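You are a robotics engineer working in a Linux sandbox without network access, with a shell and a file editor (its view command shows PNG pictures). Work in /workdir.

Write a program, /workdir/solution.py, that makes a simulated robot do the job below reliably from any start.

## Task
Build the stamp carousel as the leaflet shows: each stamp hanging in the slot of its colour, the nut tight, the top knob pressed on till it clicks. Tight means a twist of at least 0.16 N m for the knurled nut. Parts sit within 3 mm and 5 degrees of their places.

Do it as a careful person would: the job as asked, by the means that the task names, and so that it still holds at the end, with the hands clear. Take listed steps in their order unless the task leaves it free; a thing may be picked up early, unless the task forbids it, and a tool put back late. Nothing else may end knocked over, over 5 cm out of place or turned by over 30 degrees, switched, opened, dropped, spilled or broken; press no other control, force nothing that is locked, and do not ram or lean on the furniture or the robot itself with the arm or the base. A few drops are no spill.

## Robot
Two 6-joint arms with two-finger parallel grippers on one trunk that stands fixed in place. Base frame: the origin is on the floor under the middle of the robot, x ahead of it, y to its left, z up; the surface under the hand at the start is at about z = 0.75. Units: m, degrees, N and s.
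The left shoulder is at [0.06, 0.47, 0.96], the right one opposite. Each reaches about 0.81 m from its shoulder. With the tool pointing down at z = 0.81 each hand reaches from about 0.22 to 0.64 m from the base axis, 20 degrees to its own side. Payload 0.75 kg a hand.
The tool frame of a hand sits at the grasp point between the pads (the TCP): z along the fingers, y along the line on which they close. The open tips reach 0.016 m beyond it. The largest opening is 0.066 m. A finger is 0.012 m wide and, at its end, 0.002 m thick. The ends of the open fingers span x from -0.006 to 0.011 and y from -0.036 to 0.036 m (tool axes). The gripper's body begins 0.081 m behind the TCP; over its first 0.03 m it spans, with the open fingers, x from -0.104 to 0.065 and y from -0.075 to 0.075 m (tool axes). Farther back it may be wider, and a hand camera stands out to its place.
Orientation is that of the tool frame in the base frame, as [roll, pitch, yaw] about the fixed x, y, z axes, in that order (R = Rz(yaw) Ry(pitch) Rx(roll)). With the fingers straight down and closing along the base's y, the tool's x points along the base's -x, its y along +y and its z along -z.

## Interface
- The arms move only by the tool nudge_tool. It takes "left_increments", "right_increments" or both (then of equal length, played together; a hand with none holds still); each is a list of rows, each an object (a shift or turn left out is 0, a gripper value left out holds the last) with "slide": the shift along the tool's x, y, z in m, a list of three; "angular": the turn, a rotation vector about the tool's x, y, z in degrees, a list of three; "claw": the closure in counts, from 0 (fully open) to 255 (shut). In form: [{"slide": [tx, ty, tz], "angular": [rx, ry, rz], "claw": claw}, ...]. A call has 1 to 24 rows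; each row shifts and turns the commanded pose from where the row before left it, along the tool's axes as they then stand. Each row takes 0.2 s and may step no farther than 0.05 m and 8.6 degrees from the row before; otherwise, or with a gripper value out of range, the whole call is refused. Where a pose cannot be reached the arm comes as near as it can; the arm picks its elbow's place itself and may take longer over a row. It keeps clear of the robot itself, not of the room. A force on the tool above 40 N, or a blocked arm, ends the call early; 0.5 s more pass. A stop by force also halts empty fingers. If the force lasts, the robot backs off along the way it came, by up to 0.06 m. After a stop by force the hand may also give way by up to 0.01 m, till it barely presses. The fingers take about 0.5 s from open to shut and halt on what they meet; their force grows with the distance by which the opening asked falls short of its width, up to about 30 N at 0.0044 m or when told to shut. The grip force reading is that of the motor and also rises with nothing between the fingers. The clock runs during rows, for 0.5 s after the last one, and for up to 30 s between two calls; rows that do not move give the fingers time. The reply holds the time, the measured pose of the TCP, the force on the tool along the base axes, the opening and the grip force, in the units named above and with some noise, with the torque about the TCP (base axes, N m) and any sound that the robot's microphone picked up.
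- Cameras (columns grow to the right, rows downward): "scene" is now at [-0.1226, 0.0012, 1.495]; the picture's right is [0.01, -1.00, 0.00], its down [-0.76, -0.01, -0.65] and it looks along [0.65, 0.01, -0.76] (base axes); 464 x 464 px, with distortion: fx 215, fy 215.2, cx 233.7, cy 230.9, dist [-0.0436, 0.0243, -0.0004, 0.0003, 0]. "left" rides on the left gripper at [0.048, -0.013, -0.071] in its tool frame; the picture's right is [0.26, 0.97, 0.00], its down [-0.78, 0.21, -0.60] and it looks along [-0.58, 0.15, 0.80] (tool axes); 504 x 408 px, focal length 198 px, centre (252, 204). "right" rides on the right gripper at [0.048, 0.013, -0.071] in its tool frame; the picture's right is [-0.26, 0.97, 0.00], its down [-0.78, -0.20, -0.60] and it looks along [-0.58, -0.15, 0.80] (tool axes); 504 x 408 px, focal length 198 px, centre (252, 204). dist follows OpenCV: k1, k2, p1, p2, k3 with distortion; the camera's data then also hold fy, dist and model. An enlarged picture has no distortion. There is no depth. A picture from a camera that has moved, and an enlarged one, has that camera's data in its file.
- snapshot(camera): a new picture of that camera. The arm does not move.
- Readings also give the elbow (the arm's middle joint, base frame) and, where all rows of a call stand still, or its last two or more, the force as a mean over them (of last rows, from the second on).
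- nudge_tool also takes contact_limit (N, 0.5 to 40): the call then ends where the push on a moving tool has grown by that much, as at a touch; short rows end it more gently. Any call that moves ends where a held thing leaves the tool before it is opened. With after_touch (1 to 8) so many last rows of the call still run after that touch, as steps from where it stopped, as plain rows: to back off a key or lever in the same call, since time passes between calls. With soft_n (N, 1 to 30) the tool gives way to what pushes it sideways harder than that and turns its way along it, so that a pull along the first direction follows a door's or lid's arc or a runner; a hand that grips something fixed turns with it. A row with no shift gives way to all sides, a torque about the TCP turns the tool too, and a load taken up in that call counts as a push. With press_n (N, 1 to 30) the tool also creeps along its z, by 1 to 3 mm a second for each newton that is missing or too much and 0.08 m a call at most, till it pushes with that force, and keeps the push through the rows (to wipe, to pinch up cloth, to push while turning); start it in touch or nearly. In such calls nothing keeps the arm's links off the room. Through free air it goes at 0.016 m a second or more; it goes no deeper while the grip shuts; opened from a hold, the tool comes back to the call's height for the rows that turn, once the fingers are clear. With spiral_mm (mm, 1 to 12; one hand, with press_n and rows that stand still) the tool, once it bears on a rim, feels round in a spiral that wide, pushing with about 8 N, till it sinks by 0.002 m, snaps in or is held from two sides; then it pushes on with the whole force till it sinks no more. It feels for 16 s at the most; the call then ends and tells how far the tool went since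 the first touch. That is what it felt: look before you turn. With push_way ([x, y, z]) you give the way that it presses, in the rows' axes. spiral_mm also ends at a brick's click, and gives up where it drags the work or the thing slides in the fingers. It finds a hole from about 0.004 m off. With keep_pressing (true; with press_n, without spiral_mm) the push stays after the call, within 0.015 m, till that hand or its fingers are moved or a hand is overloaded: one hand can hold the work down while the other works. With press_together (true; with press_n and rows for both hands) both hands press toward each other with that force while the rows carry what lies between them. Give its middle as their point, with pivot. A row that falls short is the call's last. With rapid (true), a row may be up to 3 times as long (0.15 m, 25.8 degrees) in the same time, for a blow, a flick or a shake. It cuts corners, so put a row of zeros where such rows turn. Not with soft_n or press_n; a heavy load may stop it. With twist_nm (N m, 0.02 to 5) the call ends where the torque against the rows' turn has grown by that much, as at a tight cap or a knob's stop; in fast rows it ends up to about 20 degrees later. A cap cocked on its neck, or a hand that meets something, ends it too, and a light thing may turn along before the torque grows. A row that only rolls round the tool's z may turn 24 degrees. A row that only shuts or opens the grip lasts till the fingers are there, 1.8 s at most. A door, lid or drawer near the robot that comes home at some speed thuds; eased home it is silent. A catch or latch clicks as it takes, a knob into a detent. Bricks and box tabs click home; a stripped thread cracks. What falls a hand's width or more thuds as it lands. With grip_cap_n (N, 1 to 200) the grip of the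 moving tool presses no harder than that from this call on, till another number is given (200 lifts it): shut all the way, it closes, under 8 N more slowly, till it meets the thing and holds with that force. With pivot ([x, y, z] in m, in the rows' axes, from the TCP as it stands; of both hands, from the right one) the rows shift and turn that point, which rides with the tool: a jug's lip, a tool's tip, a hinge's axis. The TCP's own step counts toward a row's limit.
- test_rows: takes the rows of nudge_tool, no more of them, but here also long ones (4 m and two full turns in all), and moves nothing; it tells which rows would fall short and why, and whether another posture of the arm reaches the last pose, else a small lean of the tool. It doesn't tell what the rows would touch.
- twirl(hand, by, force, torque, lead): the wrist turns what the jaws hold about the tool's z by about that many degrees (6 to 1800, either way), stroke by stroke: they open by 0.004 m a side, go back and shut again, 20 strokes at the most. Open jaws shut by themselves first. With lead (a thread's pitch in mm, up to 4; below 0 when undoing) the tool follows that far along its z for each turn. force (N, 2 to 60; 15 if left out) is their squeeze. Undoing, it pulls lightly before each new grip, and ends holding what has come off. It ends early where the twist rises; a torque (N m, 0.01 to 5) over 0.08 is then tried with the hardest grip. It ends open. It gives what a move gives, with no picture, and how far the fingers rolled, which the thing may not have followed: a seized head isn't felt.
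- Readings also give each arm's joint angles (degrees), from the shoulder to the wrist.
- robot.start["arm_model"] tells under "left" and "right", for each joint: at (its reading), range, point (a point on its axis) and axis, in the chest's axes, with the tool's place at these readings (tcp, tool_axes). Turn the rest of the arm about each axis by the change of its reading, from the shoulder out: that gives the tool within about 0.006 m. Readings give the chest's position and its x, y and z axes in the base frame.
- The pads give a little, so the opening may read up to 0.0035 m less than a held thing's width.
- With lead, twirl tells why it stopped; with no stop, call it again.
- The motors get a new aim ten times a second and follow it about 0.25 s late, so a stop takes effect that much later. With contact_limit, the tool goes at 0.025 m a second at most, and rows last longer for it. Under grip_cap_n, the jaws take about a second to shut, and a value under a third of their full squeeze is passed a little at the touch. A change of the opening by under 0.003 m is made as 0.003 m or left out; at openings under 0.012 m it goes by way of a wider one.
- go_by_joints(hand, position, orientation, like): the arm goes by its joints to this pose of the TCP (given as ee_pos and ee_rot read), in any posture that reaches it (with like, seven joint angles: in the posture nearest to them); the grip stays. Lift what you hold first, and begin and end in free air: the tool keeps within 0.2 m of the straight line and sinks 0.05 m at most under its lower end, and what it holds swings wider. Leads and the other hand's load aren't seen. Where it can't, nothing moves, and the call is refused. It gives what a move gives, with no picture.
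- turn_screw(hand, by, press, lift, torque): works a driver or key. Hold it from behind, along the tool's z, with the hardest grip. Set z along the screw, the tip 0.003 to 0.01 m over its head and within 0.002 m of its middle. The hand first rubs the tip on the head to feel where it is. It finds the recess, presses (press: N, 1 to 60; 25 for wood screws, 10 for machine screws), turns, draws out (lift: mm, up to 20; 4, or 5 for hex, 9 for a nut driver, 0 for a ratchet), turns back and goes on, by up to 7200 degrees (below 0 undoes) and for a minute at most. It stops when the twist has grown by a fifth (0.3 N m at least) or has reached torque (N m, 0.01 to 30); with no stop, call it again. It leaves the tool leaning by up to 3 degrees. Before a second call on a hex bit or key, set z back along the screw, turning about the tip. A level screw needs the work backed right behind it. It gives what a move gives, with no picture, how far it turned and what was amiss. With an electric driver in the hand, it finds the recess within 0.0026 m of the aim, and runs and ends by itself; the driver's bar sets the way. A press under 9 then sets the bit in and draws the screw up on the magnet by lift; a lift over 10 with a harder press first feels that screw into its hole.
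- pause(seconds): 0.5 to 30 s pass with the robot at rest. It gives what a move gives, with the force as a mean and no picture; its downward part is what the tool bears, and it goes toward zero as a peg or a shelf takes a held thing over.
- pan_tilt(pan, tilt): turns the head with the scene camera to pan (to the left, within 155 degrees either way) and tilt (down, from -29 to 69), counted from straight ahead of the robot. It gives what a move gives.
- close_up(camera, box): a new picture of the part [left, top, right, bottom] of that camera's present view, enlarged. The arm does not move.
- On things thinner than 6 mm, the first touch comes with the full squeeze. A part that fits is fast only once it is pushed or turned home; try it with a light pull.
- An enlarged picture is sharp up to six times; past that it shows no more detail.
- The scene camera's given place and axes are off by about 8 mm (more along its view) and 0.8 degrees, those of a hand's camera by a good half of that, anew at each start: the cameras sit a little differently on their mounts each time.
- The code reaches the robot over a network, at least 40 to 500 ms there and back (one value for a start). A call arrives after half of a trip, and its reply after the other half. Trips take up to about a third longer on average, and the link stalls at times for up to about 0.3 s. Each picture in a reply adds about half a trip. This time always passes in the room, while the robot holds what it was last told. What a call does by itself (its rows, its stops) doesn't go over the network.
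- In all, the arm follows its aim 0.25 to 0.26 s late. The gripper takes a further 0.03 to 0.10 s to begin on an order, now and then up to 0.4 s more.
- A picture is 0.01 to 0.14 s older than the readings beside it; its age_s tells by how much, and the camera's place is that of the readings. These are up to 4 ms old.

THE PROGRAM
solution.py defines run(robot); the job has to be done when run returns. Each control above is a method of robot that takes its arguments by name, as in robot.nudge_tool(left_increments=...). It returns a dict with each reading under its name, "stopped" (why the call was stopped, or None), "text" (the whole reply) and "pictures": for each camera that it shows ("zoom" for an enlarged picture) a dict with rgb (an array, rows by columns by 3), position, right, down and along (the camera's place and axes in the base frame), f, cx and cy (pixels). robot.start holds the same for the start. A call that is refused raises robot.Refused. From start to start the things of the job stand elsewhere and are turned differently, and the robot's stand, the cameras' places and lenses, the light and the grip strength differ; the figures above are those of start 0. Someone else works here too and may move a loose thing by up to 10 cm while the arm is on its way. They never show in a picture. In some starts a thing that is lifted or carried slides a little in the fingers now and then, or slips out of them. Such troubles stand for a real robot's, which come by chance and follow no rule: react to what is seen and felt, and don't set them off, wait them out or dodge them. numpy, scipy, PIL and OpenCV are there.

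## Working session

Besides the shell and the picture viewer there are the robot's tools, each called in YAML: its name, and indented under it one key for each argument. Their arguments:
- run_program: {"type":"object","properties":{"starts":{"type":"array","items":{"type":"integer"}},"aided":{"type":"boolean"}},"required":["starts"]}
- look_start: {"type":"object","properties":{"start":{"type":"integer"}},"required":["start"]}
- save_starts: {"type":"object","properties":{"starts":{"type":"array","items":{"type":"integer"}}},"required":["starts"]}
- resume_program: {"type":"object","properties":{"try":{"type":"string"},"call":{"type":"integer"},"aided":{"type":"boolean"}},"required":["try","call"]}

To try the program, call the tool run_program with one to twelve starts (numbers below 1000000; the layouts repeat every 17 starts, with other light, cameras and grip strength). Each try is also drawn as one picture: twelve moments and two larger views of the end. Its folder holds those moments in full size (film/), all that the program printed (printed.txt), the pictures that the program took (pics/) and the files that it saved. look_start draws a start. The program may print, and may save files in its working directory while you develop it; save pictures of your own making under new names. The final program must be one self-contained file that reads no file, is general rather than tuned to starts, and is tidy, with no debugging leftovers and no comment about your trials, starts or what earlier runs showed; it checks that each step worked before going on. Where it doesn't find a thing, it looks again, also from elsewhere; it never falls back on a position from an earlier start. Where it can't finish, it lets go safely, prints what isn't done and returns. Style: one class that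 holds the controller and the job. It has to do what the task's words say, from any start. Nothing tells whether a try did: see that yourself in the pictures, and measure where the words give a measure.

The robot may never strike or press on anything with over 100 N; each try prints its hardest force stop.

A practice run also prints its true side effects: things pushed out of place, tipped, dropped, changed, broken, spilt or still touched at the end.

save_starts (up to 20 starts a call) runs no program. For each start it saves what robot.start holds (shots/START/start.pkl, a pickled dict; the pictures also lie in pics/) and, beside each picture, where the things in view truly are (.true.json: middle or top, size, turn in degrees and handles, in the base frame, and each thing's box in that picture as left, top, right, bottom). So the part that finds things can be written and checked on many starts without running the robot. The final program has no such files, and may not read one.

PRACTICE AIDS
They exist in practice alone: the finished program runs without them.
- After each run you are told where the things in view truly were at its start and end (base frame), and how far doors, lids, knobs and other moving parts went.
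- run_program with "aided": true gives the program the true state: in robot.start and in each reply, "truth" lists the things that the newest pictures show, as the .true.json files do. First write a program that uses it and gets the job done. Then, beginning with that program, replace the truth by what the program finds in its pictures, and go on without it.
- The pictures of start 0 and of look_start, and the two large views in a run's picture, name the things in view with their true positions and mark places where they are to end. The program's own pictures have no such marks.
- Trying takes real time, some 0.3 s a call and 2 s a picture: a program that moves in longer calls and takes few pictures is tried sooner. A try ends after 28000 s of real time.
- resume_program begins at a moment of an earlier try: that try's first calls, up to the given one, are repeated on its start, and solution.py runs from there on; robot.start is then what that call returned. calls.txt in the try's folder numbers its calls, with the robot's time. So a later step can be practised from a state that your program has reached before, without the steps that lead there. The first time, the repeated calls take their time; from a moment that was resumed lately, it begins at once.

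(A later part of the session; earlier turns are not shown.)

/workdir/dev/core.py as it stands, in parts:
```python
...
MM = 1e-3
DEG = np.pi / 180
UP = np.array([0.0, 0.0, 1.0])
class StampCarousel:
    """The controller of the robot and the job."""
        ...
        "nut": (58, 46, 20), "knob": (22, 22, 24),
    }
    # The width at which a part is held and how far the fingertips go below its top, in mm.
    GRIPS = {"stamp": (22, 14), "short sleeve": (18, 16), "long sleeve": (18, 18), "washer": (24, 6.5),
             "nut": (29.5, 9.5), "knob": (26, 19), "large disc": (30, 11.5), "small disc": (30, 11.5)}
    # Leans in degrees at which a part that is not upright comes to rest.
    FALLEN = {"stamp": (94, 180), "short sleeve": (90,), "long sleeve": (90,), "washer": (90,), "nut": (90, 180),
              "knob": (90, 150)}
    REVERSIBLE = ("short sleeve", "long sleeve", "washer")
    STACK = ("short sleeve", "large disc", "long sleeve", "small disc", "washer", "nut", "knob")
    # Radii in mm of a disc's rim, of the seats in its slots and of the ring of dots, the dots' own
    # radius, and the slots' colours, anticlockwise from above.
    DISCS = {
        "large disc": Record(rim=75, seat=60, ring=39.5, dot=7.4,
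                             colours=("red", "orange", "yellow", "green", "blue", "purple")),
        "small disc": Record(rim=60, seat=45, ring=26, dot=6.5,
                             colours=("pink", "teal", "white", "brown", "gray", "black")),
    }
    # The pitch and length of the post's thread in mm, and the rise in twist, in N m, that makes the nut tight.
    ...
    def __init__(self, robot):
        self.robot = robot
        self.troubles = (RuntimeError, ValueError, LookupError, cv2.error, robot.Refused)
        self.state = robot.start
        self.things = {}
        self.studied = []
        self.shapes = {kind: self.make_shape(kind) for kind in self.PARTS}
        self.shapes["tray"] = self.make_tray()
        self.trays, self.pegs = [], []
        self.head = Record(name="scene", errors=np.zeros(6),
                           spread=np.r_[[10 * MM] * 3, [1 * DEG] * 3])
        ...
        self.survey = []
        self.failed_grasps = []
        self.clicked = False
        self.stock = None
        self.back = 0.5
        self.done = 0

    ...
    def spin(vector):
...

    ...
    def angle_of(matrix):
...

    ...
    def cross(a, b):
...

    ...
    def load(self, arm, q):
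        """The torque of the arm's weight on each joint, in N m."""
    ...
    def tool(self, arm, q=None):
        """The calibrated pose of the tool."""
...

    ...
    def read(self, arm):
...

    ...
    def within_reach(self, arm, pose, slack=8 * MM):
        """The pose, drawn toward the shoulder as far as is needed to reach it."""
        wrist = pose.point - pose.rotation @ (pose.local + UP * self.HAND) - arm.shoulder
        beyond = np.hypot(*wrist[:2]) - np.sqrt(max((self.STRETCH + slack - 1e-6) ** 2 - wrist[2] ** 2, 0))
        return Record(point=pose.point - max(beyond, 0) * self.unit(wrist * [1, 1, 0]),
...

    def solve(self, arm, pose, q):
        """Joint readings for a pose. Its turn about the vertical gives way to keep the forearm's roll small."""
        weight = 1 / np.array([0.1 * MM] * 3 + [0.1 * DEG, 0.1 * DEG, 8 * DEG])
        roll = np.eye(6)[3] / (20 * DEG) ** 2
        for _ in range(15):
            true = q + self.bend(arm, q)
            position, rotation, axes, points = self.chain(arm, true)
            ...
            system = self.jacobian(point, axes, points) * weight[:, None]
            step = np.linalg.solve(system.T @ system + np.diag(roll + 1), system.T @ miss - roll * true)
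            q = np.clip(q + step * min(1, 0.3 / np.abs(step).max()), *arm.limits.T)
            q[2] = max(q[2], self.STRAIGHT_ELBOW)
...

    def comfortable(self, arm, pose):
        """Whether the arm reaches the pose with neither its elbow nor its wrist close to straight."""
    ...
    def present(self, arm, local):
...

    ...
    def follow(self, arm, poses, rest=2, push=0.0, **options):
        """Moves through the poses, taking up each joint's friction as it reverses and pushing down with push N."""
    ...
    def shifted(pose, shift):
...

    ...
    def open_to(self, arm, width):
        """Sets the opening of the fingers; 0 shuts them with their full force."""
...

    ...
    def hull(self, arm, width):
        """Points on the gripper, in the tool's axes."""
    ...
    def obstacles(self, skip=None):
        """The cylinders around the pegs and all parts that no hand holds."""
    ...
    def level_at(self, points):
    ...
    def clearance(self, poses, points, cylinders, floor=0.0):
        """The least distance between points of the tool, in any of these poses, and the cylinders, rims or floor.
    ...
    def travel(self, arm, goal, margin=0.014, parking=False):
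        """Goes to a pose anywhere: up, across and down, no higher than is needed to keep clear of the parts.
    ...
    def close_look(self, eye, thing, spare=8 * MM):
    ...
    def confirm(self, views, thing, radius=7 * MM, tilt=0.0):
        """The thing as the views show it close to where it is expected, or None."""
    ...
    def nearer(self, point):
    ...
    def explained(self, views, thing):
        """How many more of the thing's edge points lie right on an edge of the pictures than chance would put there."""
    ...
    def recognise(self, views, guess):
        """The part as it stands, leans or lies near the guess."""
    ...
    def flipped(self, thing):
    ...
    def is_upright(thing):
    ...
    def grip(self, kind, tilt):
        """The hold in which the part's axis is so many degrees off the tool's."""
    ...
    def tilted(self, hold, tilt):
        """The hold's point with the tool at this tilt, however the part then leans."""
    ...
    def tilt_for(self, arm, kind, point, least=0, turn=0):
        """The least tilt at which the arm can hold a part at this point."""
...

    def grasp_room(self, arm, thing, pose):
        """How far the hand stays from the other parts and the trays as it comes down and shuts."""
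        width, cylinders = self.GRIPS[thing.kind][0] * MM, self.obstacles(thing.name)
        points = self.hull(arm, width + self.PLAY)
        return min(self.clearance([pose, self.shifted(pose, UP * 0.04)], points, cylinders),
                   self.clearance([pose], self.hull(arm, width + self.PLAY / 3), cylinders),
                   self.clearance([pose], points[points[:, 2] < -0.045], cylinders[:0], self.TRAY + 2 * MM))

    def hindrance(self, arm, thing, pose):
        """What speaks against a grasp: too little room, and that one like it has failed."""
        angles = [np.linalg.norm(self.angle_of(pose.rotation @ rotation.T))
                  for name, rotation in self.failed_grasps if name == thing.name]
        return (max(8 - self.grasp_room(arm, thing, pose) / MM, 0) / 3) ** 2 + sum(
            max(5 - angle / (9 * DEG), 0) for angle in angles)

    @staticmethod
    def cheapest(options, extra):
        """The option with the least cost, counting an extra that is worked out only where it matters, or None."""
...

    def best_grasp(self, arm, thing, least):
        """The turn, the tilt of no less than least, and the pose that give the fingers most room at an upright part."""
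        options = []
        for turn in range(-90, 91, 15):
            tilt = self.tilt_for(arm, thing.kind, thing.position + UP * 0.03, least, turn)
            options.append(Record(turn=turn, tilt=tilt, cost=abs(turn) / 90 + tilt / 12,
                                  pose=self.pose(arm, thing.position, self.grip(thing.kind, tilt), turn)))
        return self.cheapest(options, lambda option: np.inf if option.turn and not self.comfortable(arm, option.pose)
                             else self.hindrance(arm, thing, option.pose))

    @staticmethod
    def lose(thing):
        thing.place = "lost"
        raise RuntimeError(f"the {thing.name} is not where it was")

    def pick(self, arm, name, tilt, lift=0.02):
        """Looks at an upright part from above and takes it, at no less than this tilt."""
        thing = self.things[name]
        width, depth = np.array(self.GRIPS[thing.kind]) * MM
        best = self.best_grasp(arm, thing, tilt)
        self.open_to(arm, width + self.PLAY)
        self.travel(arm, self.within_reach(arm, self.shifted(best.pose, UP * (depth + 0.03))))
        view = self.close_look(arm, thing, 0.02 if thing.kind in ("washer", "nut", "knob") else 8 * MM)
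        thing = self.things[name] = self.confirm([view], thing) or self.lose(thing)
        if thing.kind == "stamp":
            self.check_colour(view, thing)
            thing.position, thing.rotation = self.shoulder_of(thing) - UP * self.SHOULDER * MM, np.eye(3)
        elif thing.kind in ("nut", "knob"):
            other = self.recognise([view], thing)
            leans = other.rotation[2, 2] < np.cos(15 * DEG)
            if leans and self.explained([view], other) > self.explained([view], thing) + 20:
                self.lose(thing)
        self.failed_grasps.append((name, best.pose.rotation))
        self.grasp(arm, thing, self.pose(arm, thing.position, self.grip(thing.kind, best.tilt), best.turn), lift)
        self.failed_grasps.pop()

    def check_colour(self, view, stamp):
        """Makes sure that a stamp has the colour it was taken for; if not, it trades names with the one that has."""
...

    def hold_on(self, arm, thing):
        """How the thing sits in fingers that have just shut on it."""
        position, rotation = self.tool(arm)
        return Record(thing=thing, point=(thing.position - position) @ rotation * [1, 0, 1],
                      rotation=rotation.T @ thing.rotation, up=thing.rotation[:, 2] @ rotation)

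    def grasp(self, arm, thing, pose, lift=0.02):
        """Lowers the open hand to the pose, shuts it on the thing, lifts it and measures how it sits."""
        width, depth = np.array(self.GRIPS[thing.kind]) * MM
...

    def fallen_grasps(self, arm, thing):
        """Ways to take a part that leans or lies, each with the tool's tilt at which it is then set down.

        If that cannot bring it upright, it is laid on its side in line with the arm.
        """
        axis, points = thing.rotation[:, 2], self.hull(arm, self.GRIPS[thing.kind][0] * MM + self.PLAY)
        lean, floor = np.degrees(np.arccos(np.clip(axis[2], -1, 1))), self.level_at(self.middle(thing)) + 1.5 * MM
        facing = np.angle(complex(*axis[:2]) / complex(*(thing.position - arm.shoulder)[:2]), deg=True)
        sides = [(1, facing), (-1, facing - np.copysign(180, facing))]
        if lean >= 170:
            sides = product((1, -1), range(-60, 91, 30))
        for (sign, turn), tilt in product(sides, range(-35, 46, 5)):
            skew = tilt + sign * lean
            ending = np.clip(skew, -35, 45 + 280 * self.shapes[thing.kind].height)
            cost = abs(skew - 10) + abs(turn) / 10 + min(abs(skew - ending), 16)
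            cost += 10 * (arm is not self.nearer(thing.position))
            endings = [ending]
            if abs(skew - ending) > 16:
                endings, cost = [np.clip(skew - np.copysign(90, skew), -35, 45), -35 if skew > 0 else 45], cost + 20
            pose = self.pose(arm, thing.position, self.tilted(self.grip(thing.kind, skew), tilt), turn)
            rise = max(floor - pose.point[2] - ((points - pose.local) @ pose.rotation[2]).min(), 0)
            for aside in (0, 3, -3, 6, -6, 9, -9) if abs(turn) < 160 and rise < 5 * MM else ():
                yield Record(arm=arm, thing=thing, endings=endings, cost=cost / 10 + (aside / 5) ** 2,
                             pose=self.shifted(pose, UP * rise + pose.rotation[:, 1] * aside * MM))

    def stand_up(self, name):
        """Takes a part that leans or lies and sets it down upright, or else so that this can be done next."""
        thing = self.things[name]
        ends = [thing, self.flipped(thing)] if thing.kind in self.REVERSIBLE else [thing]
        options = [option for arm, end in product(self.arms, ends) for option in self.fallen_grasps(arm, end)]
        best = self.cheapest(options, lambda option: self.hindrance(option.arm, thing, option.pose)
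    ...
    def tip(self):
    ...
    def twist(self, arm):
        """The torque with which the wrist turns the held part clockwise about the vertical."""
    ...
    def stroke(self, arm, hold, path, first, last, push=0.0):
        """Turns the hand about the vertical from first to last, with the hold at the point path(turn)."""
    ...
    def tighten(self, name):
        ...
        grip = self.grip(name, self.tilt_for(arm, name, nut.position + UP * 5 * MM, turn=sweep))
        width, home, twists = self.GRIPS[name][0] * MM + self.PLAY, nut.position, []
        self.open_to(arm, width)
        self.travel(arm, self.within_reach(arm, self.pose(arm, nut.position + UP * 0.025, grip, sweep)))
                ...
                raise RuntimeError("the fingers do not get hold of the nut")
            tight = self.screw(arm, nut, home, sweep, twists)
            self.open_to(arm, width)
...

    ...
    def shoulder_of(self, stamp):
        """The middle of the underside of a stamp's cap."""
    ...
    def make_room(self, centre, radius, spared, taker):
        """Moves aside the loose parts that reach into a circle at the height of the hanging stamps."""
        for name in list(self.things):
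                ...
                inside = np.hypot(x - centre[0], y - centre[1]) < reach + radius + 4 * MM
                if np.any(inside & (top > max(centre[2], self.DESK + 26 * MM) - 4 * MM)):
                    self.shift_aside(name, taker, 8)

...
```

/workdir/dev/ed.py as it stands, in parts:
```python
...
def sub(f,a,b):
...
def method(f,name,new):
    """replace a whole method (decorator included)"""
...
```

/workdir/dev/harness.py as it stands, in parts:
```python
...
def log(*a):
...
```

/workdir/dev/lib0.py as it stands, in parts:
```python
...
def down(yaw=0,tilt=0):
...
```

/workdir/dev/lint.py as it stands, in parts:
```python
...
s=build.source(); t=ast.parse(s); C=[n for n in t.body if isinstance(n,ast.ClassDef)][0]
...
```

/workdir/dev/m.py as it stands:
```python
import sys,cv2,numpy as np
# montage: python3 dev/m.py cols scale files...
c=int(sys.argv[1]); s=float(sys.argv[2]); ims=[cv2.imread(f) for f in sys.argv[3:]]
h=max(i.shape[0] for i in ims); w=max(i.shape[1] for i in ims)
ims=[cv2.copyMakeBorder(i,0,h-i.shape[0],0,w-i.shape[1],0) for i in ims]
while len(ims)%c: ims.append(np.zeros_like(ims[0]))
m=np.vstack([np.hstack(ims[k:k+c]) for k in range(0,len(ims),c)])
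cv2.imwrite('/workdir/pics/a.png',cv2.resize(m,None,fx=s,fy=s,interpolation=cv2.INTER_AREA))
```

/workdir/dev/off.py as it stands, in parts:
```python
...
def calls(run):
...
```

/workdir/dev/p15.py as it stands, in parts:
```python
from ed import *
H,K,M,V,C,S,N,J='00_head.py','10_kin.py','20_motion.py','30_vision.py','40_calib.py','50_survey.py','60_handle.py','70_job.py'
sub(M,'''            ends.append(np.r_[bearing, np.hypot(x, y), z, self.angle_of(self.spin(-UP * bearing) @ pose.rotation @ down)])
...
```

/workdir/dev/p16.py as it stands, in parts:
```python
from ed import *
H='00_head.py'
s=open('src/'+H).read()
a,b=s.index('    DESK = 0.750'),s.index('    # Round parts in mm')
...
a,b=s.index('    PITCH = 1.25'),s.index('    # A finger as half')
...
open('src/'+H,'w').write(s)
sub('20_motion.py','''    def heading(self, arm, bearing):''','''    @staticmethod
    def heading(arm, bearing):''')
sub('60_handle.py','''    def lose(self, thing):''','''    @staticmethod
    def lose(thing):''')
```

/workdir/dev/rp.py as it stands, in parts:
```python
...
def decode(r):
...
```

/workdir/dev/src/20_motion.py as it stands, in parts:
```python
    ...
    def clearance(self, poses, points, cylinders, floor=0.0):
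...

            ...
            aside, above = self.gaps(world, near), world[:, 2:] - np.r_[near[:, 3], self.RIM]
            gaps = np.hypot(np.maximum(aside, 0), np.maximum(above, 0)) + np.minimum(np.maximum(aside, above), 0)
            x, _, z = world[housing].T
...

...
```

```bash
cd /workdir/dev; cat > p17.py <<'E'
from ed import *
H,K,M,V,C,S,N,J='00_head.py','10_kin.py','20_motion.py','30_vision.py','40_calib.py','50_survey.py','60_handle.py','70_job.py'
method(M,'stretch','''
    def to_wrist(self, arm, pose):
        """The way from the shoulder to the wrist in this pose."""
        return pose.point - pose.rotation @ (pose.local + UP * self.HAND) - arm.shoulder

    def stretch(self, arm, pose):
        return np.linalg.norm(self.to_wrist(arm, pose))
''')
sub(M,'''        wrist = pose.point - pose.rotation @ (pose.local + UP * self.HAND) - arm.shoulder
        beyond''','''        wrist = self.to_wrist(arm, pose)
        beyond''')
sub(M,'''        """Joint readings for a pose. Its turn about the vertical gives way to keep the forearm's roll small."""
''','''        """Joint readings for a pose.

        Its turn about the vertical gives way to keep the forearm's roll small, and its lean at the wrist's stop.
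        """
''')
sub(M,'''            step = np.linalg.solve(system.T @ system + np.diag(roll + 1), system.T @ miss - roll * true)
''','''            beyond = q[4] - arm.limits[4, 1] + 2 * DEG
            stop = np.eye(6)[4] * (beyond > 0) / (0.02 * DEG) ** 2
            step = np.linalg.solve(system.T @ system + np.diag(roll + stop + 1),
                                   system.T @ miss - roll * true - stop * beyond)
''')
method(N,'grasp_room','''
    def grasp_room(self, arm, thing, pose):
        """How far the hand and the forearm stay from the other parts and the trays as the hand comes down and shuts."""
        width, cylinders = self.GRIPS[thing.kind][0] * MM, self.obstacles(thing.name)
        if thing.place not in ("post", "slot"):
            cylinders = np.vstack([cylinders, np.r_[self.tip()[:2], 0.012, self.tip()[2] + 5 * MM]])
        points = self.hull(arm, width + self.PLAY)
        forearm = -UP * self.HAND - np.outer(np.linspace(0, 0.3, 12), self.to_wrist(arm, pose) @ pose.rotation)
        return min(self.clearance([pose, self.shifted(pose, UP * 0.04)], points, cylinders),
                   self.clearance([pose], self.hull(arm, width + self.PLAY / 3), cylinders),
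                   self.clearance([pose], points[points[:, 2] < -0.045], cylinders[:0], self.TRAY + 2 * MM),
                   self.clearance([pose], forearm, cylinders) - 0.03)
''')
method(N,'hindrance','''
    def hindrance(self, arm, thing, pose):
        """What speaks against a grasp: too little room, and that one like it has failed at this place."""
        room = self.grasp_room(arm, thing, pose) / MM
        angles = [np.linalg.norm(self.angle_of(pose.rotation @ failed.rotation.T)) for failed in self.failed_grasps
                  if np.linalg.norm(failed.point - pose.point) < 0.025]
        return (max(8 - room, 0) / 3) ** 2 + 5 * max(-2 - room, 0) + sum(max(5 - each / (9 * DEG), 0) for each in angles)
''')
method(N,'best_grasp','''
    def best_grasp(self, arm, thing, least):
        """The tilt, of no less than least, and the pose that give the fingers most room at an upright part.

        A low part may also be taken off the middle of the pads, which keeps the fingers away from a tray's rim.
        """
        options = []
        for turn in range(-90, 91, 15):
            tilt = self.tilt_for(arm, thing.kind, thing.position + UP * 0.03, least, turn)
            pose = self.pose(arm, thing.position, self.grip(thing.kind, tilt), turn)
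            ahead, shifts = self.cross(pose.rotation[:, 1], UP), [0]
            if thing.kind in self.SQUAT and thing.place == "desk":
                shifts += [2.5, 5] + [-2.5, -5] * (tilt < 12)
            options += [Record(turn=turn, tilt=tilt, cost=abs(turn) / 90 + tilt / 12 + (shift / 4) ** 2,
                               pose=self.shifted(pose, ahead * shift * MM)) for shift in shifts]
        return self.cheapest(options, lambda option: np.inf if option.turn and not self.comfortable(arm, option.pose)
                             else self.hindrance(arm, thing, option.pose))
''')
method(N,'pick','''
    def pick(self, arm, name, tilt, lift=0.02):
        """Looks at an upright part from above and takes it, at no less than this tilt."""
        thing = self.things[name]
        width, depth = np.array(self.GRIPS[thing.kind]) * MM
        pose, planned = self.best_grasp(arm, thing, tilt).pose, thing.position
        self.open_to(arm, width + self.PLAY)
        self.travel(arm, self.within_reach(arm, self.shifted(pose, UP * (depth + 0.03))))
        view = self.close_look(arm, thing, 0.02 if thing.kind in self.SQUAT else 8 * MM)
        thing = self.things[name] = self.confirm([view], thing) or self.lose(thing)
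        if thing.kind == "stamp":
            self.check_colour(view, thing)
            thing.position, thing.rotation = self.shoulder_of(thing) - UP * self.SHOULDER * MM, np.eye(3)
        elif thing.kind in ("nut", "knob"):
            other = self.recognise([view], thing)
            leans = other.rotation[2, 2] < np.cos(15 * DEG)
            if leans and self.explained([view], other) > self.explained([view], thing) + 20:
                self.lose(thing)
        self.failed_grasps.append(pose)
        self.grasp(arm, thing, self.shifted(pose, thing.position - planned), lift)
        self.failed_grasps.pop()
''')
method(N,'hold_on','''
    def hold_on(self, arm, thing):
        """How the thing sits in fingers that have just shut on it and so have it in their middle."""
        position, rotation = self.tool(arm)
        point, turned = (thing.position - position) @ rotation, rotation.T @ thing.rotation
        point[1] = -turned[1, 2] * self.shapes[thing.kind].height / 2 * (thing.kind in self.SQUAT)
        return Record(thing=thing, point=point, rotation=turned, up=turned[:, 2])
''')
method(N,'fallen_grasps','''
    def fallen_grasps(self, arm, thing):
        """Ways to take a part that leans or lies, each with the tool's tilt at which it is then set down.

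        If that cannot bring it upright, it is laid on its side in line with the arm. A squat part in a
        cramped place may be taken askew, which only serves to get it out of there.
        """
        axis, middle = thing.rotation[:, 2], self.middle(thing)
        points = self.hull(arm, self.GRIPS[thing.kind][0] * MM + self.PLAY)
        lean, floor = np.degrees(np.arccos(np.clip(axis[2], -1, 1))), self.level_at(middle) + 1.5 * MM
        facing = np.angle(complex(*axis[:2]) / complex(*(thing.position - arm.shoulder)[:2]), deg=True)
        ways = [(sign, turn, askew) for sign, turn in ((1, facing), (-1, facing - np.copysign(180, facing)))
                for askew in ((0, 20, -20, 40, -40, 60, -60) if thing.kind in self.SQUAT else (0,))]
        if lean >= 170:
            ways = product((1, -1), range(-60, 91, 30), (0,))
        for (sign, turn, askew), tilt in product(ways, range(-35, 51, 5)):
            skew = tilt + sign * lean
            ending = np.clip(skew, -35, 45 + 280 * self.shapes[thing.kind].height)
            cost = abs(skew - 10) + abs(turn + askew) / 10 + min(abs(skew - ending), 16) + 1.5 * abs(askew)
            cost += 10 * (arm is not self.nearer(thing.position))
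            endings = [ending]
            if abs(skew - ending) > 16:
                endings, cost = [np.clip(skew - np.copysign(90, skew), -35, 45), -35 if skew > 0 else 45], cost + 20
            base = middle + self.spin(UP * askew * DEG) @ (thing.position - middle)
            pose = self.pose(arm, base, self.tilted(self.grip(thing.kind, skew), tilt), turn + askew)
            rise = max(floor - pose.point[2] - ((points - pose.local) @ pose.rotation[2]).min(), 0)
            for aside in (0, 3, -3, 6, -6, 9, -9) if abs(turn + askew) < 160 and rise < 5 * MM else ():
                yield Record(arm=arm, thing=thing, endings=endings, cost=cost / 10 + (aside / 5) ** 2,
                             pose=self.shifted(pose, UP * rise + pose.rotation[:, 1] * aside * MM))
''')
sub(N,'''        self.failed_grasps.append((name, best.pose.rotation))
''','''        self.failed_grasps.append(best.pose)
''')
sub(H,'''    REVERSIBLE = ("short sleeve", "long sleeve", "washer")
''','''    REVERSIBLE = ("short sleeve", "long sleeve", "washer")
    SQUAT = ("washer", "nut", "knob")
''')
sub(J,'''"""Moves aside the loose parts that reach into a circle at the height of the hanging stamps."""''','''"""Moves aside the loose parts that reach into a level circle or above it."""''')
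sub(J,'''max(centre[2], self.DESK + 26 * MM) - 4 * MM''','''centre[2] - 4 * MM''')
# the nut
sub(H,'''        self.failed_grasps = []
''','''        self.failed_grasps = []
        self.twists = []
''')
sub(J,'''        width, home, twists = self.GRIPS[name][0] * MM + self.PLAY, nut.position, []
''','''        width, home = self.GRIPS[name][0] * MM + self.PLAY, nut.position
''')
sub(J,'''self.screw(arm, nut, home, sweep, twists)''','''self.screw(arm, nut, home, sweep)''')
method(J,'screw','''
    def screw(self, arm, nut, home, sweep):
        """One stroke with the nut in the fingers, which also keeps the foot from creeping away from home.

        Notes the twists that it feels, and returns whether three of the latest were those of a tight nut.
        """
        hold = self.hold_on(arm, nut)
        start = self.present(arm, hold.point).point
        way = np.clip((home - nut.position) / 2, -6 * MM, 6 * MM) * [1, 1, 0] - UP * self.PITCH * MM * sweep / 180

        def path(turn):
            return start + way * (sweep - turn) / (2 * sweep)

        def felt(rise, latest):
            """How many of the latest twists lay this far above that of the free nut."""
            return sum(twist - min(np.median(self.twists[:12]), 0.1) >= rise for twist in self.twists[-latest:])

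        turn, tight = sweep, False
        while turn > -sweep and not tight:
            snug = felt(self.TIGHT / 2, 2)
            step = min(5 if felt(self.TIGHT, 1) else 10 if snug else 15, turn + sweep)
            self.stroke(arm, hold, path, turn, turn - step, 10 if snug else 4)
            turn -= step
            self.twists.append(self.twist(arm))
            tight = felt(self.TIGHT, 1) and felt(self.TIGHT, 8) >= 3
        self.follow(arm, [self.present(arm, hold.point)], rest=1)
        return tight
''')
E
python3 p17.py; cd ..; python3 dev/lint.py; cat > dev/t64.py <<'E'
import sys,pickle,glob,time,numpy as np
sys.path.insert(0,'/workdir/dev'); import build; core=build.load(); from rp import decode,Refused
from core import *
np.set_printoptions(suppress=True,precision=1,linewidth=200)
def job(run,n):
    st=pickle.load(open(run+'/calls.pkl','rb'))
    J=core.StampCarousel(Record(start=decode(st[2]),Refused=Refused)); s=[s for s in sorted(glob.glob(run+'/state_*.pkl')) if int(s[-8:-4])<=n][-1]
    vars(J).update(pickle.load(open(s,'rb'))); J.failed_grasps=[]; return J
def fallen(J,name):
    t=J.things[name]; t0=time.process_time()
    ends=[t,J.flipped(t)] if t.kind in J.REVERSIBLE else [t]
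    O=[o for a,e in product(J.arms,ends) for o in J.fallen_grasps(a,e)]
    b=J.cheapest(O,lambda o:J.hindrance(o.arm,t,o.pose) if J.comfortable(o.arm,o.pose) else np.inf)
    if b is None: print(name,'NONE'); return
    print(name,J.middle(t)/MM,'axis',t.rotation[:,2]*100,'->',b.arm.name,'cost %.1f room %.1f'%(b.cost,J.grasp_room(b.arm,t,b.pose)/MM),'z',b.pose.rotation[:,2]*100,'askew %.0f'%np.degrees(np.arcsin(b.pose.rotation[:,1]@t.rotation[:,2])),np.array(b.endings),len(O),'%.1fs'%(time.process_time()-t0)); return b
def up(J,name):
    t=J.things[name]; a=J.nearer(t.position); b=J.best_grasp(a,t,0)
    print(name,t.position/MM,a.name,'turn',b.turn,'tilt',b.tilt,'shift',(b.pose.point-t.position)/MM,'room %.1f'%(J.grasp_room(a,t,b.pose)/MM))
if __name__=='__main__':
    fallen(job('runs/039_start134',154),'knob')
    for r in sorted(glob.glob('runs/03[789]_*')):
        S=sorted(glob.glob(r+'/state_*.pkl')); J=job(r,int(S[0][-8:-4])); log=open(r+'/log.txt').read().splitlines(); print('==',r)
        for name,tag in (('washer','thread washer'),('nut','tighten nut'),('knob','press_on knob')):
            n=[int(l.split()[0]) for l in log if 'SAVE before '+tag in l]
            if n: J=job(r,n[0]); (up if J.is_upright(J.things[name]) else fallen)(J,name)
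E
OMP_NUM_THREADS=1 python3 dev/t64.py | awk '/==/{r=$2;next} {for(i=1;i<=NF;i++) if($i=="room" && ($(i+1)<6 || /axis/)) print substr(r,10),$0}' | sed 's/  */ /g'
```

```text
unused __init__
undefined set()
never via self ['CAP', 'HUB', '__init__', 'work']
1368 121 return (max(8 - room, 0) / 3) ** 2 + 5 * max(-2 - room, 0) + sum(max(5 - each / (9 * DEG), 0) for each in angles)
no docstring ['__init__']
 knob [560.4 30. 763.6] axis [-11.1 54.5 -83.1] -> left cost 22.8 room -2.3 z [ 33.3 -26.1 -90.6] askew 21 [-31.2 45. ] 2898 0.9s
start123 washer [573.1 -68.8 749.8] right turn -15 tilt 22 shift [2.3 1. 0. ] room -1.2
start124 knob [ 491.3 -465.1 762.4] axis [ 9.2 99.6 0.1] -> right cost 7.6 room 7.9 z [ -3.9 -42.1 -90.6] askew 0 [52.3] 3150 0.1s
start127 nut [ 327.5 -277.8 755. ] right turn -30 tilt 0 shift [0. 0. 0.] room 4.0
start129 nut [342.2 -34.2 758.7] axis [-36.5 2.3 93.1] -> right cost 2.3 room 4.0 z [ 0. 0. -100.] askew -0 [21.4] 3150 1.1s
start132 washer [ 298.7 -367.7 750.5] right turn -15 tilt 0 shift [-4.9 -0.7 0. ] room 3.8
start132 knob [ 506. -257. 754.1] right turn -30 tilt 0 shift [-5. 0.4 0. ] room 4.3
start135 nut [ 239.1 -329.7 757.8] axis [-34.1 -5.3 93.9] -> right cost 3.8 room 4.7 z [ -8.6 -1.3 -99.6] askew -0 [-25.2] 3150 0.6s
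start135 knob [ 416.5 -389.9 762.8] axis [ 0.8 0.5 -100. ] -> right cost 17.9 room 6.1 z [ 12.5 -56. -81.9] askew -1 [ 45. -35.] 3024 0.2s
start136 washer [ 532.3 -411.9 753.7] right turn 0 tilt 0 shift [0. 0. 0.] room 2.3
start136 nut [ 341.1 -290.5 757.4] axis [-42.6 6.9 90.2] -> right cost 3.3 room 3.3 z [ 0. 0. -100.] askew 0 [25.6] 3150 1.0s
start139 washer [ 342.5 -178.1 749.8] right turn -45 tilt 0 shift [-2.5 -0. 0. ] room 5.1
start140 washer [571.9 -68.4 748.5] right turn -15 tilt 21 shift [0. 0. 0.] room -1.2
start140 nut [ 503.7 -351.2 757.9] axis [ 2.1 -36.2 93.2] -> right cost 1.1 room 4.7 z [ -1. 17.3 -98.5] askew 0 [11.2] 3024 0.2s
start140 knob [ 369.1 -322.6 755.8] right turn 0 tilt 0 shift [0. 0. 0.] room -1.2
start141 washer [ 287.2 -216.5 749.3] right turn -45 tilt 0 shift [-2.5 -0.1 0. ] room 4.7
start141 knob [ 489.6 -465.5 762.3] axis [ 9.9 99.5 0.6] -> right cost 7.6 room 7.9 z [ -4.2 -42.1 -90.6] askew -0 [52.3] 3150 0.1s
start143 knob [ 437.8 -314.4 763.9] axis [-54.1 84.1 0.4] -> right cost 5.8 room 22.4 z [ 31. -48.2 -81.9] askew 0 [52.3] 2898 0.1s
start145 nut [ 381.7 -301. 754.4] right turn 0 tilt 0 shift [2.2 1.2 0. ] room 5.5
start145 knob [ 609.4 -184.2 762.6] axis [ 43.7 -33.8 -83.4] -> right cost 22.7 room 14.1 z [ 32.6 -10.5 -94. ] askew -11 [ 45. -35.] 2898 0.1s
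start148 nut [ 463.1 -280.8 754. ] right turn -30 tilt 0 shift [0. 0. 0.] room 3.7
```

```bash
cd /workdir; cat > dev/t65.py <<'E'
import sys; sys.path.insert(0,'/workdir/dev')
from t64 import *
for r,n,name in (('runs/039_start140',781,'washer'),('runs/039_start140',1305,'knob'),('runs/039_start136',556,'washer')):
    J=job(r,n); t=J.things[name]; T=J.trays[0]; print(name,'in tray',(t.position-T.position)@T.rotation/MM,'tray yaw',np.degrees(np.arctan2(T.rotation[1,0],T.rotation[0,0])),'back',J.back)
    a=J.right
    for turn in range(-90,91,15):
        tilt=J.tilt_for(a,t.kind,t.position+UP*.03,0,turn); p=J.pose(a,t.position,J.grip(t.kind,tilt),turn); ah=J.cross(p.rotation[:,1],UP)
        print(turn,tilt,J.comfortable(a,p),'ahead',ah[:2],[round(float(J.grasp_room(a,t,J.shifted(p,ah*s*MM))/MM),1) for s in (-5,0,2.5,5,7)],'up2',[round(float(J.grasp_room(a,t,J.shifted(p,ah*s*MM+UP*u*MM))/MM),1) for s,u in ((5,2),(0,4))])
E
OMP_NUM_THREADS=1 python3 dev/t65.py; python3 dev/m.py 3 1 runs/039_start140/dbg/0792_confirm0_washer.jpg runs/039_start140/dbg/0813_confirm0_washer.jpg runs/039_start140/dbg/131*confirm0_knob.jpg
```

```text
washer in tray [117.9 106.9  -1.5] tray yaw -0.09318871022118111 back 0.56275
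-90 59 False ahead [ 0.6 -0.8] [-35.6, -34.9, -34.4, -33.8, -33.2] up2 [-33.8, -34.9]
-75 59 False ahead [ 0.8 -0.6] [-22.1, -22.1, -22.1, -22.1, -22.1] up2 [-20.1, -18.1]
-60 59 False ahead [ 0.9 -0.4] [-22.1, -22.1, -22.1, -22.1, -22.1] up2 [-20.1, -18.1]
-45 31 True ahead [ 1.  -0.1] [-2.0, -1.3, -0.8, -0.9, -0.9] up2 [1.1, -1.3]
-30 24 True ahead [1.  0.1] [-2.0, -1.6, 0.8, 0.8, 0.8] up2 [2.8, -1.3]
-15 21 True ahead [0.9 0.4] [-1.9, -1.2, -1.6, -2.0, -0.2] up2 [-2.0, -0.9]
0 21 True ahead [0.8 0.6] [-1.8, -1.6, -1.9, -0.7, -1.9] up2 [-0.7, -1.6]
15 21 True ahead [0.6 0.8] [-1.9, -1.9, -1.7, -1.8, -2.0] up2 [-1.8, -1.9]
30 24 True ahead [0.4 0.9] [-1.7, -1.7, -2.0, -2.0, -1.6] up2 [-2.0, -1.7]
45 31 True ahead [0.1 1. ] [-2.0, -1.9, -2.0, -2.3, -2.6] up2 [-2.3, -1.9]
60 59 False ahead [-0.1  1. ] [-53.5, -53.5, -53.5, -53.5, -53.5] up2 [-51.5, -49.5]
75 59 False ahead [-0.4  0.9] [-70.8, -68.8, -67.8, -66.8, -66.1] up2 [-66.8, -68.8]
90 59 False ahead [-0.6  0.8] [-93.6, -93.6, -93.6, -93.6, -93.6] up2 [-91.6, -89.6]
knob in tray [ -84.6 -147.6    5.8] tray yaw -0.09318871022118111 back 0.56275
-90 0 True ahead [ 0.4 -0.9] [-1.2, -1.2, -1.2, -1.2, -1.2] up2 [0.8, 2.8]
-75 0 True ahead [ 0.6 -0.8] [-1.2, -1.2, -1.2, -1.2, -1.2] up2 [0.8, 2.8]
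-60 0 True ahead [ 0.8 -0.6] [-1.2, -1.2, -1.2, -1.2, -1.2] up2 [0.8, 2.8]
-45 0 True ahead [ 0.9 -0.3] [-1.2, -1.2, -1.2, -1.2, -1.2] up2 [0.8, 2.8]
-30 0 True ahead [ 1.  -0.1] [-1.2, -1.2, -1.2, -1.2, -1.1] up2 [0.8, 2.8]
-15 0 True ahead [1.  0.2] [-1.2, -1.2, -1.2, -1.2, -1.2] up2 [0.8, 2.8]
0 0 True ahead [0.9 0.4] [-1.2, -1.2, -1.2, -1.2, -1.2] up2 [0.8, 2.8]
15 0 True ahead [0.8 0.6] [-1.2, -1.2, -1.2, -1.2, -1.2] up2 [0.8, 2.8]
30 0 True ahead [0.6 0.8] [-1.2, -1.2, -1.2, -1.2, -1.2] up2 [0.8, 2.8]
45 0 True ahead [0.3 0.9] [-1.2, -1.2, -1.2, -1.2, -1.2] up2 [0.8, 2.8]
60 0 True ahead [0.1 1. ] [-1.2, -1.2, -1.2, -1.2, -1.2] up2 [0.8, 2.8]
75 0 True ahead [-0.2  1. ] [-1.2, -1.2, -1.2, -1.2, -1.2] up2 [0.8, 2.8]
90 0 True ahead [-0.4  0.9] [-1.2, -1.2, -1.2, -1.2, -1.2] up2 [0.8, 2.8]
washer in tray [  76.1 -135.3    3.7] tray yaw 0.025831457801760976 back 0.56125
-90 0 True ahead [ 0.1 -1. ] [2.3, 2.1, 1.8, 1.5, 1.3] up2 [1.5, 2.1]
-75 0 True ahead [ 0.4 -0.9] [2.3, 1.7, 0.7, -0.2, -1.0] up2 [-0.2, 1.7]
-60 0 True ahead [ 0.6 -0.8] [2.6, 2.3, 1.2, -0.3, -1.5] up2 [-0.3, 2.7]
-45 0 True ahead [ 0.8 -0.6] [3.1, 2.3, 2.1, 0.5, -0.7] up2 [0.5, 3.6]
-30 0 True ahead [ 0.9 -0.4] [2.3, 2.3, 1.5, 0.5, -0.3] up2 [0.5, 2.5]
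-15 0 True ahead [ 1.  -0.1] [2.3, 2.3, 2.3, 2.1, 1.9] up2 [2.1, 2.8]
0 0 True ahead [1.  0.1] [2.3, 2.3, 2.3, 2.3, 2.4] up2 [3.7, 3.0]
15 0 True ahead [0.9 0.4] [0.9, 2.3, 2.3, 2.3, 2.3] up2 [4.3, 2.8]
30 0 True ahead [0.8 0.6] [1.1, 2.3, 2.3, 1.4, -0.2] up2 [1.4, 4.1]
45 0 True ahead [0.6 0.8] [2.3, 2.3, 1.3, -0.3, -1.5] up2 [-0.3, 2.8]
60 0 True ahead [0.4 0.9] [2.3, 1.7, 0.7, -0.3, -1.1] up2 [-0.3, 1.7]
75 0 True ahead [0.1 1. ] [2.3, 2.1, 1.7, 1.4, 1.1] up2 [1.4, 2.1]
90 0 True ahead [-0.1  1. ] [1.7, 2.3, 2.3, 2.3, 2.3] up2 [2.9, 2.3]
```

View /workdir/pics/a.png

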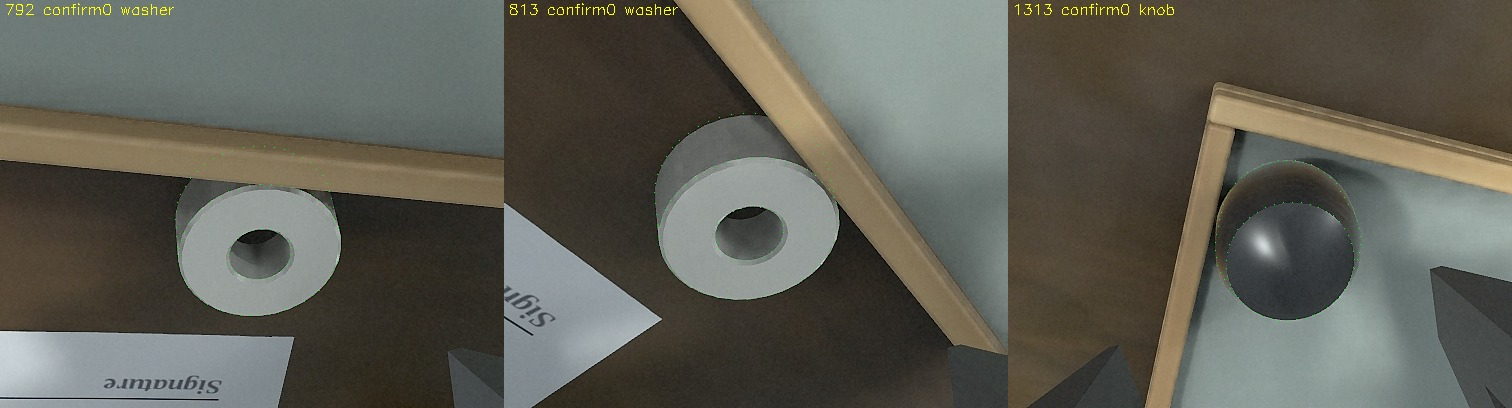

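```bash
cd /workdir/dev; cat > p18.py <<'E'
from ed import *
H,K,M,V,C,S,N,J='00_head.py','10_kin.py','20_motion.py','30_vision.py','40_calib.py','50_survey.py','60_handle.py','70_job.py'
sub(M,'''np.minimum(np.maximum(aside, above), 0)''','''np.minimum(np.maximum(3 * aside, above), 0)''')
method(N,'hindrance','''
    def hindrance(self, arm, thing, pose):
        """What speaks against a grasp: too little room, and that one like it has failed at this place."""
        room = self.grasp_room(arm, thing, pose) / MM
        angles = [np.linalg.norm(self.angle_of(pose.rotation @ failed.rotation.T)) for failed in self.failed_grasps
                  if np.linalg.norm(failed.point - pose.point) < 0.025]
        return (max(8 - room, 0) / 3) ** 2 + 3 * max(-room, 0) + sum(max(5 - angle / (9 * DEG), 0) for angle in angles)
''')
method(N,'best_grasp','''
    def best_grasp(self, arm, thing, least):
        """The tilt, of no less than least, and the pose that give the fingers most room at an upright part.

        A squat part may also be taken higher up or off the middle of the pads, to keep them off a tray's rim.
        """
        options, depth = [], self.GRIPS[thing.kind][1]
        for turn in range(-90, 91, 15):
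            tilt = self.tilt_for(arm, thing.kind, thing.position + UP * 0.03, least, turn)
            pose = self.pose(arm, thing.position, self.grip(thing.kind, tilt), turn)
            ahead, offsets = self.cross(pose.rotation[:, 1], UP), [(0, 0)]
            if thing.kind in self.SQUAT and thing.place == "desk":
                offsets = product([0, 2.5, 5] + [-2.5, -5] * (tilt < 12), (0, 0.25))
            options += [Record(turn=turn, tilt=tilt, cost=abs(turn) / 90 + tilt / 12 + (shift / 4) ** 2 + 10 * rise,
                               centred=pose, pose=self.shifted(pose, (ahead * shift + UP * rise * depth) * MM))
                        for shift, rise in offsets]
        return self.cheapest(options, lambda option: np.inf if option.turn and not self.comfortable(arm, option.centred)
                             else self.hindrance(arm, thing, option.pose))
''')
E
python3 p18.py; cd ..; python3 dev/lint.py;OMP_NUM_THREADS=1 python3 dev/t64.py | awk '/==/{r=$2;next} {for(i=1;i<=NF;i++) if($i=="room" && ($(i+1)<5 || /axis/|| /washer .57/)) print substr(r,10),$0}' | sed 's/  */ /g'; cat > dev/t66.py <<'E'
import sys; sys.path.insert(0,'/workdir/dev')
from t64 import *
J=job('runs/039_start134',154); t=J.things['knob']
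for a in J.arms:
    R=[(o.cost+J.hindrance(a,t,o.pose),o) for o in J.fallen_grasps(a,t) if J.comfortable(a,o.pose)]; R.sort(key=lambda x:x[0]); print(a.name,len(R))
    for c,b in R[:8]: print('  %.1f cost %.1f room %.1f'%(c,b.cost,J.grasp_room(a,t,b.pose)/MM),'z',b.pose.rotation[:,2]*100,'askew %.0f'%np.degrees(np.arcsin(b.pose.rotation[:,1]@t.rotation[:,2])),np.array(b.endings))
E
OMP_NUM_THREADS=1 python3 dev/t66.py
```

```text
unused __init__
undefined set()
never via self ['CAP', 'HUB', '__init__', 'work']
no docstring ['__init__']
 knob [560.4 30. 763.6] axis [-11.1 54.5 -83.1] -> right cost 31.3 room 1.2 z [ 47.7 43. -76.6] askew 29 [ 45. -35.] 2898 0.8s
start123 washer [573.1 -68.8 749.8] right turn -30 tilt 24 shift [5. 0.7 0. ] room 2.1
start124 knob [ 491.3 -465.1 762.4] axis [ 9.2 99.6 0.1] -> right cost 7.6 room 7.9 z [ -3.9 -42.1 -90.6] askew 0 [52.3] 3150 0.1s
start127 nut [ 327.5 -277.8 755. ] right turn -30 tilt 0 shift [0. 0. 0.] room 4.0
start129 nut [342.2 -34.2 758.7] axis [-36.5 2.3 93.1] -> right cost 2.3 room 4.0 z [ 0. 0. -100.] askew -0 [21.4] 3150 1.1s
start132 washer [ 298.7 -367.7 750.5] right turn -15 tilt 0 shift [-4.9 -0.7 0. ] room 3.8
start132 knob [ 506. -257. 754.1] right turn -30 tilt 0 shift [-5. 0.4 0. ] room 4.3
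start135 nut [ 239.1 -329.7 757.8] axis [-34.1 -5.3 93.9] -> right cost 3.8 room 4.7 z [ -8.6 -1.3 -99.6] askew -0 [-25.2] 3150 0.6s
start135 knob [ 416.5 -389.9 762.8] axis [ 0.8 0.5 -100. ] -> right cost 17.9 room 6.1 z [ 12.5 -56. -81.9] askew -1 [ 45. -35.] 3024 0.2s
start136 washer [ 532.3 -411.9 753.7] right turn 0 tilt 0 shift [0. 0. 0.] room 2.3
start136 nut [ 341.1 -290.5 757.4] axis [-42.6 6.9 90.2] -> right cost 3.3 room 3.3 z [ 0. 0. -100.] askew 0 [25.6] 3150 0.9s
start140 washer [571.9 -68.4 748.5] right turn -30 tilt 24 shift [2.5 0.4 0. ] room 0.8
start140 nut [ 503.7 -351.2 757.9] axis [ 2.1 -36.2 93.2] -> right cost 1.1 room 4.7 z [ -1. 17.3 -98.5] askew 0 [11.2] 3024 0.2s
start140 knob [ 369.1 -322.6 755.8] right turn 0 tilt 0 shift [0. 0. 4.8] room 3.6
start141 washer [ 287.2 -216.5 749.3] right turn -45 tilt 0 shift [-2.5 -0.1 0. ] room 4.7
start141 knob [ 489.6 -465.5 762.3] axis [ 9.9 99.5 0.6] -> right cost 7.6 room 7.9 z [ -4.2 -42.1 -90.6] askew -0 [52.3] 3150 0.1s
start143 knob [ 437.8 -314.4 763.9] axis [-54.1 84.1 0.4] -> right cost 5.8 room 22.4 z [ 31. -48.2 -81.9] askew 0 [52.3] 2898 0.1s
start145 knob [ 609.4 -184.2 762.6] axis [ 43.7 -33.8 -83.4] -> right cost 22.7 room 14.1 z [ 32.6 -10.5 -94. ] askew -11 [ 45. -35.] 2898 0.1s
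start148 nut [ 463.1 -280.8 754. ] right turn -30 tilt 0 shift [0. 0. 0.] room 3.7
left 81
  67.9 cost 22.8 room -6.9 z [ 33.3 -26.1 -90.6] askew 21 [-31.2  45. ]
  94.8 cost 23.1 room -10.8 z [ 33.3 -26.1 -90.6] askew 21 [-31.2  45. ]
  112.0 cost 23.1 room -13.1 z [ 33.3 -26.1 -90.6] askew 21 [-31.2  45. ]
  118.0 cost 26.0 room -13.5 z [ 33.3 -26.1 -90.6] askew 21 [-31.2  45. ]
  119.1 cost 24.2 room -13.9 z [ 33.3 -26.1 -90.6] askew 21 [-31.2  45. ]
  127.4 cost 21.8 room -15.2 z [ 45.1 -35.4 -81.9] askew 21 [-21.2  45. ]
  127.8 cost 25.5 room -14.8 z [ 47.6 -15.4 -86.6] askew 29 [-26.2  45. ]
  134.6 cost 25.0 room -15.7 z [ 54.6 -17.6 -81.9] askew 29 [-21.2  45. ]
right 7
  36.3 cost 31.3 room 1.2 z [ 47.7  43.  -76.6] askew 29 [ 45. -35.]
  36.8 cost 31.6 room 1.2 z [ 47.7  43.  -76.6] askew 29 [ 45. -35.]
  36.9 cost 32.7 room 1.8 z [ 47.7  43.  -76.6] askew 29 [ 45. -35.]
  38.6 cost 34.5 room 1.9 z [ 47.7  43.  -76.6] askew 29 [ 45. -35.]
  53.8 cost 31.6 room -2.9 z [ 47.7  43.  -76.6] askew 29 [ 45. -35.]
  112.0 cost 32.7 room -11.8 z [ 47.7  43.  -76.6] askew 29 [ 45. -35.]
  183.2 cost 34.5 room -20.2 z [ 47.7  43.  -76.6] askew 29 [ 45. -35.]
```

```bash
cd /workdir; for r in runs/039_*; do echo -n "${r:14}: "; grep -E "twist|confirm nut" $r/log.txt | awk '/twist/{printf "%s ", $3; next}{printf "| "}' | awk '{n=split($0,a," "); s=0; for(i=1;i<=n;i++) if(a[i]+0>0.16){s=i;break}; for(i=s-3;i<=n&&i<s+45;i++) if(i>0) printf "%s ",a[i]}'; echo; done
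```

```text
134: 
135: | 0.08 0.10 0.27 0.34 0.36 0.42 
136: 0.08 0.07 0.11 0.21 | -0.13 0.05 0.05 0.09 -0.01 0.07 0.03 | -0.20 0.05 0.08 0.12 0.09 -0.01 0.06 | -0.05 -0.03 0.06 0.06 0.11 0.08 -0.01 | -0.04 0.03 0.11 0.09 0.05 0.10 0.08 | -0.03 0.07 0.06 0.02 0.07 0.08 | -0.09 0.10 0.08 0.06 
137: | -0.01 0.16 0.20 0.30 0.29 0.35 
139: 0.02 0.01 0.07 0.19 | 0.13 0.24 0.24 0.38 
140: 0.05 0.04 0.05 0.17 | 0.27 0.43 0.44 0.43 
141: 0.10 0.00 0.08 0.19 | -0.04 0.04 0.05 0.08 0.02 0.09 0.05 | 0.03 0.02 0.06 0.06 0.05 0.08 | -0.09 0.13 -0.06 0.05 0.04 0.16 0.17 | -0.10 0.06 0.00 0.06 0.04 0.14 0.09 | -0.02 0.03 0.06 0.06 0.02 0.08 | -0.05 0.13 -0.10 0.06 0.06 
143: 0.06 0.10 0.12 0.34 0.32 0.47 
145: 0.01 | 0.07 0.26 0.24 0.40 0.48 0.40 
148: 0.06 | 0.13 0.27 0.16 0.29 0.29 0.18 0.09 0.21 0.23 0.18 0.17 | -0.02 0.33 0.31 0.23 0.03 0.19 | 0.37 0.39 0.22 0.12 0.23 0.31 0.22 0.24 0.11 0.18 0.18 | | 0.36 0.38 0.29 0.15 0.19 0.33 0.26 0.21 0.09 0.12 | | 0.23 0.10 
```

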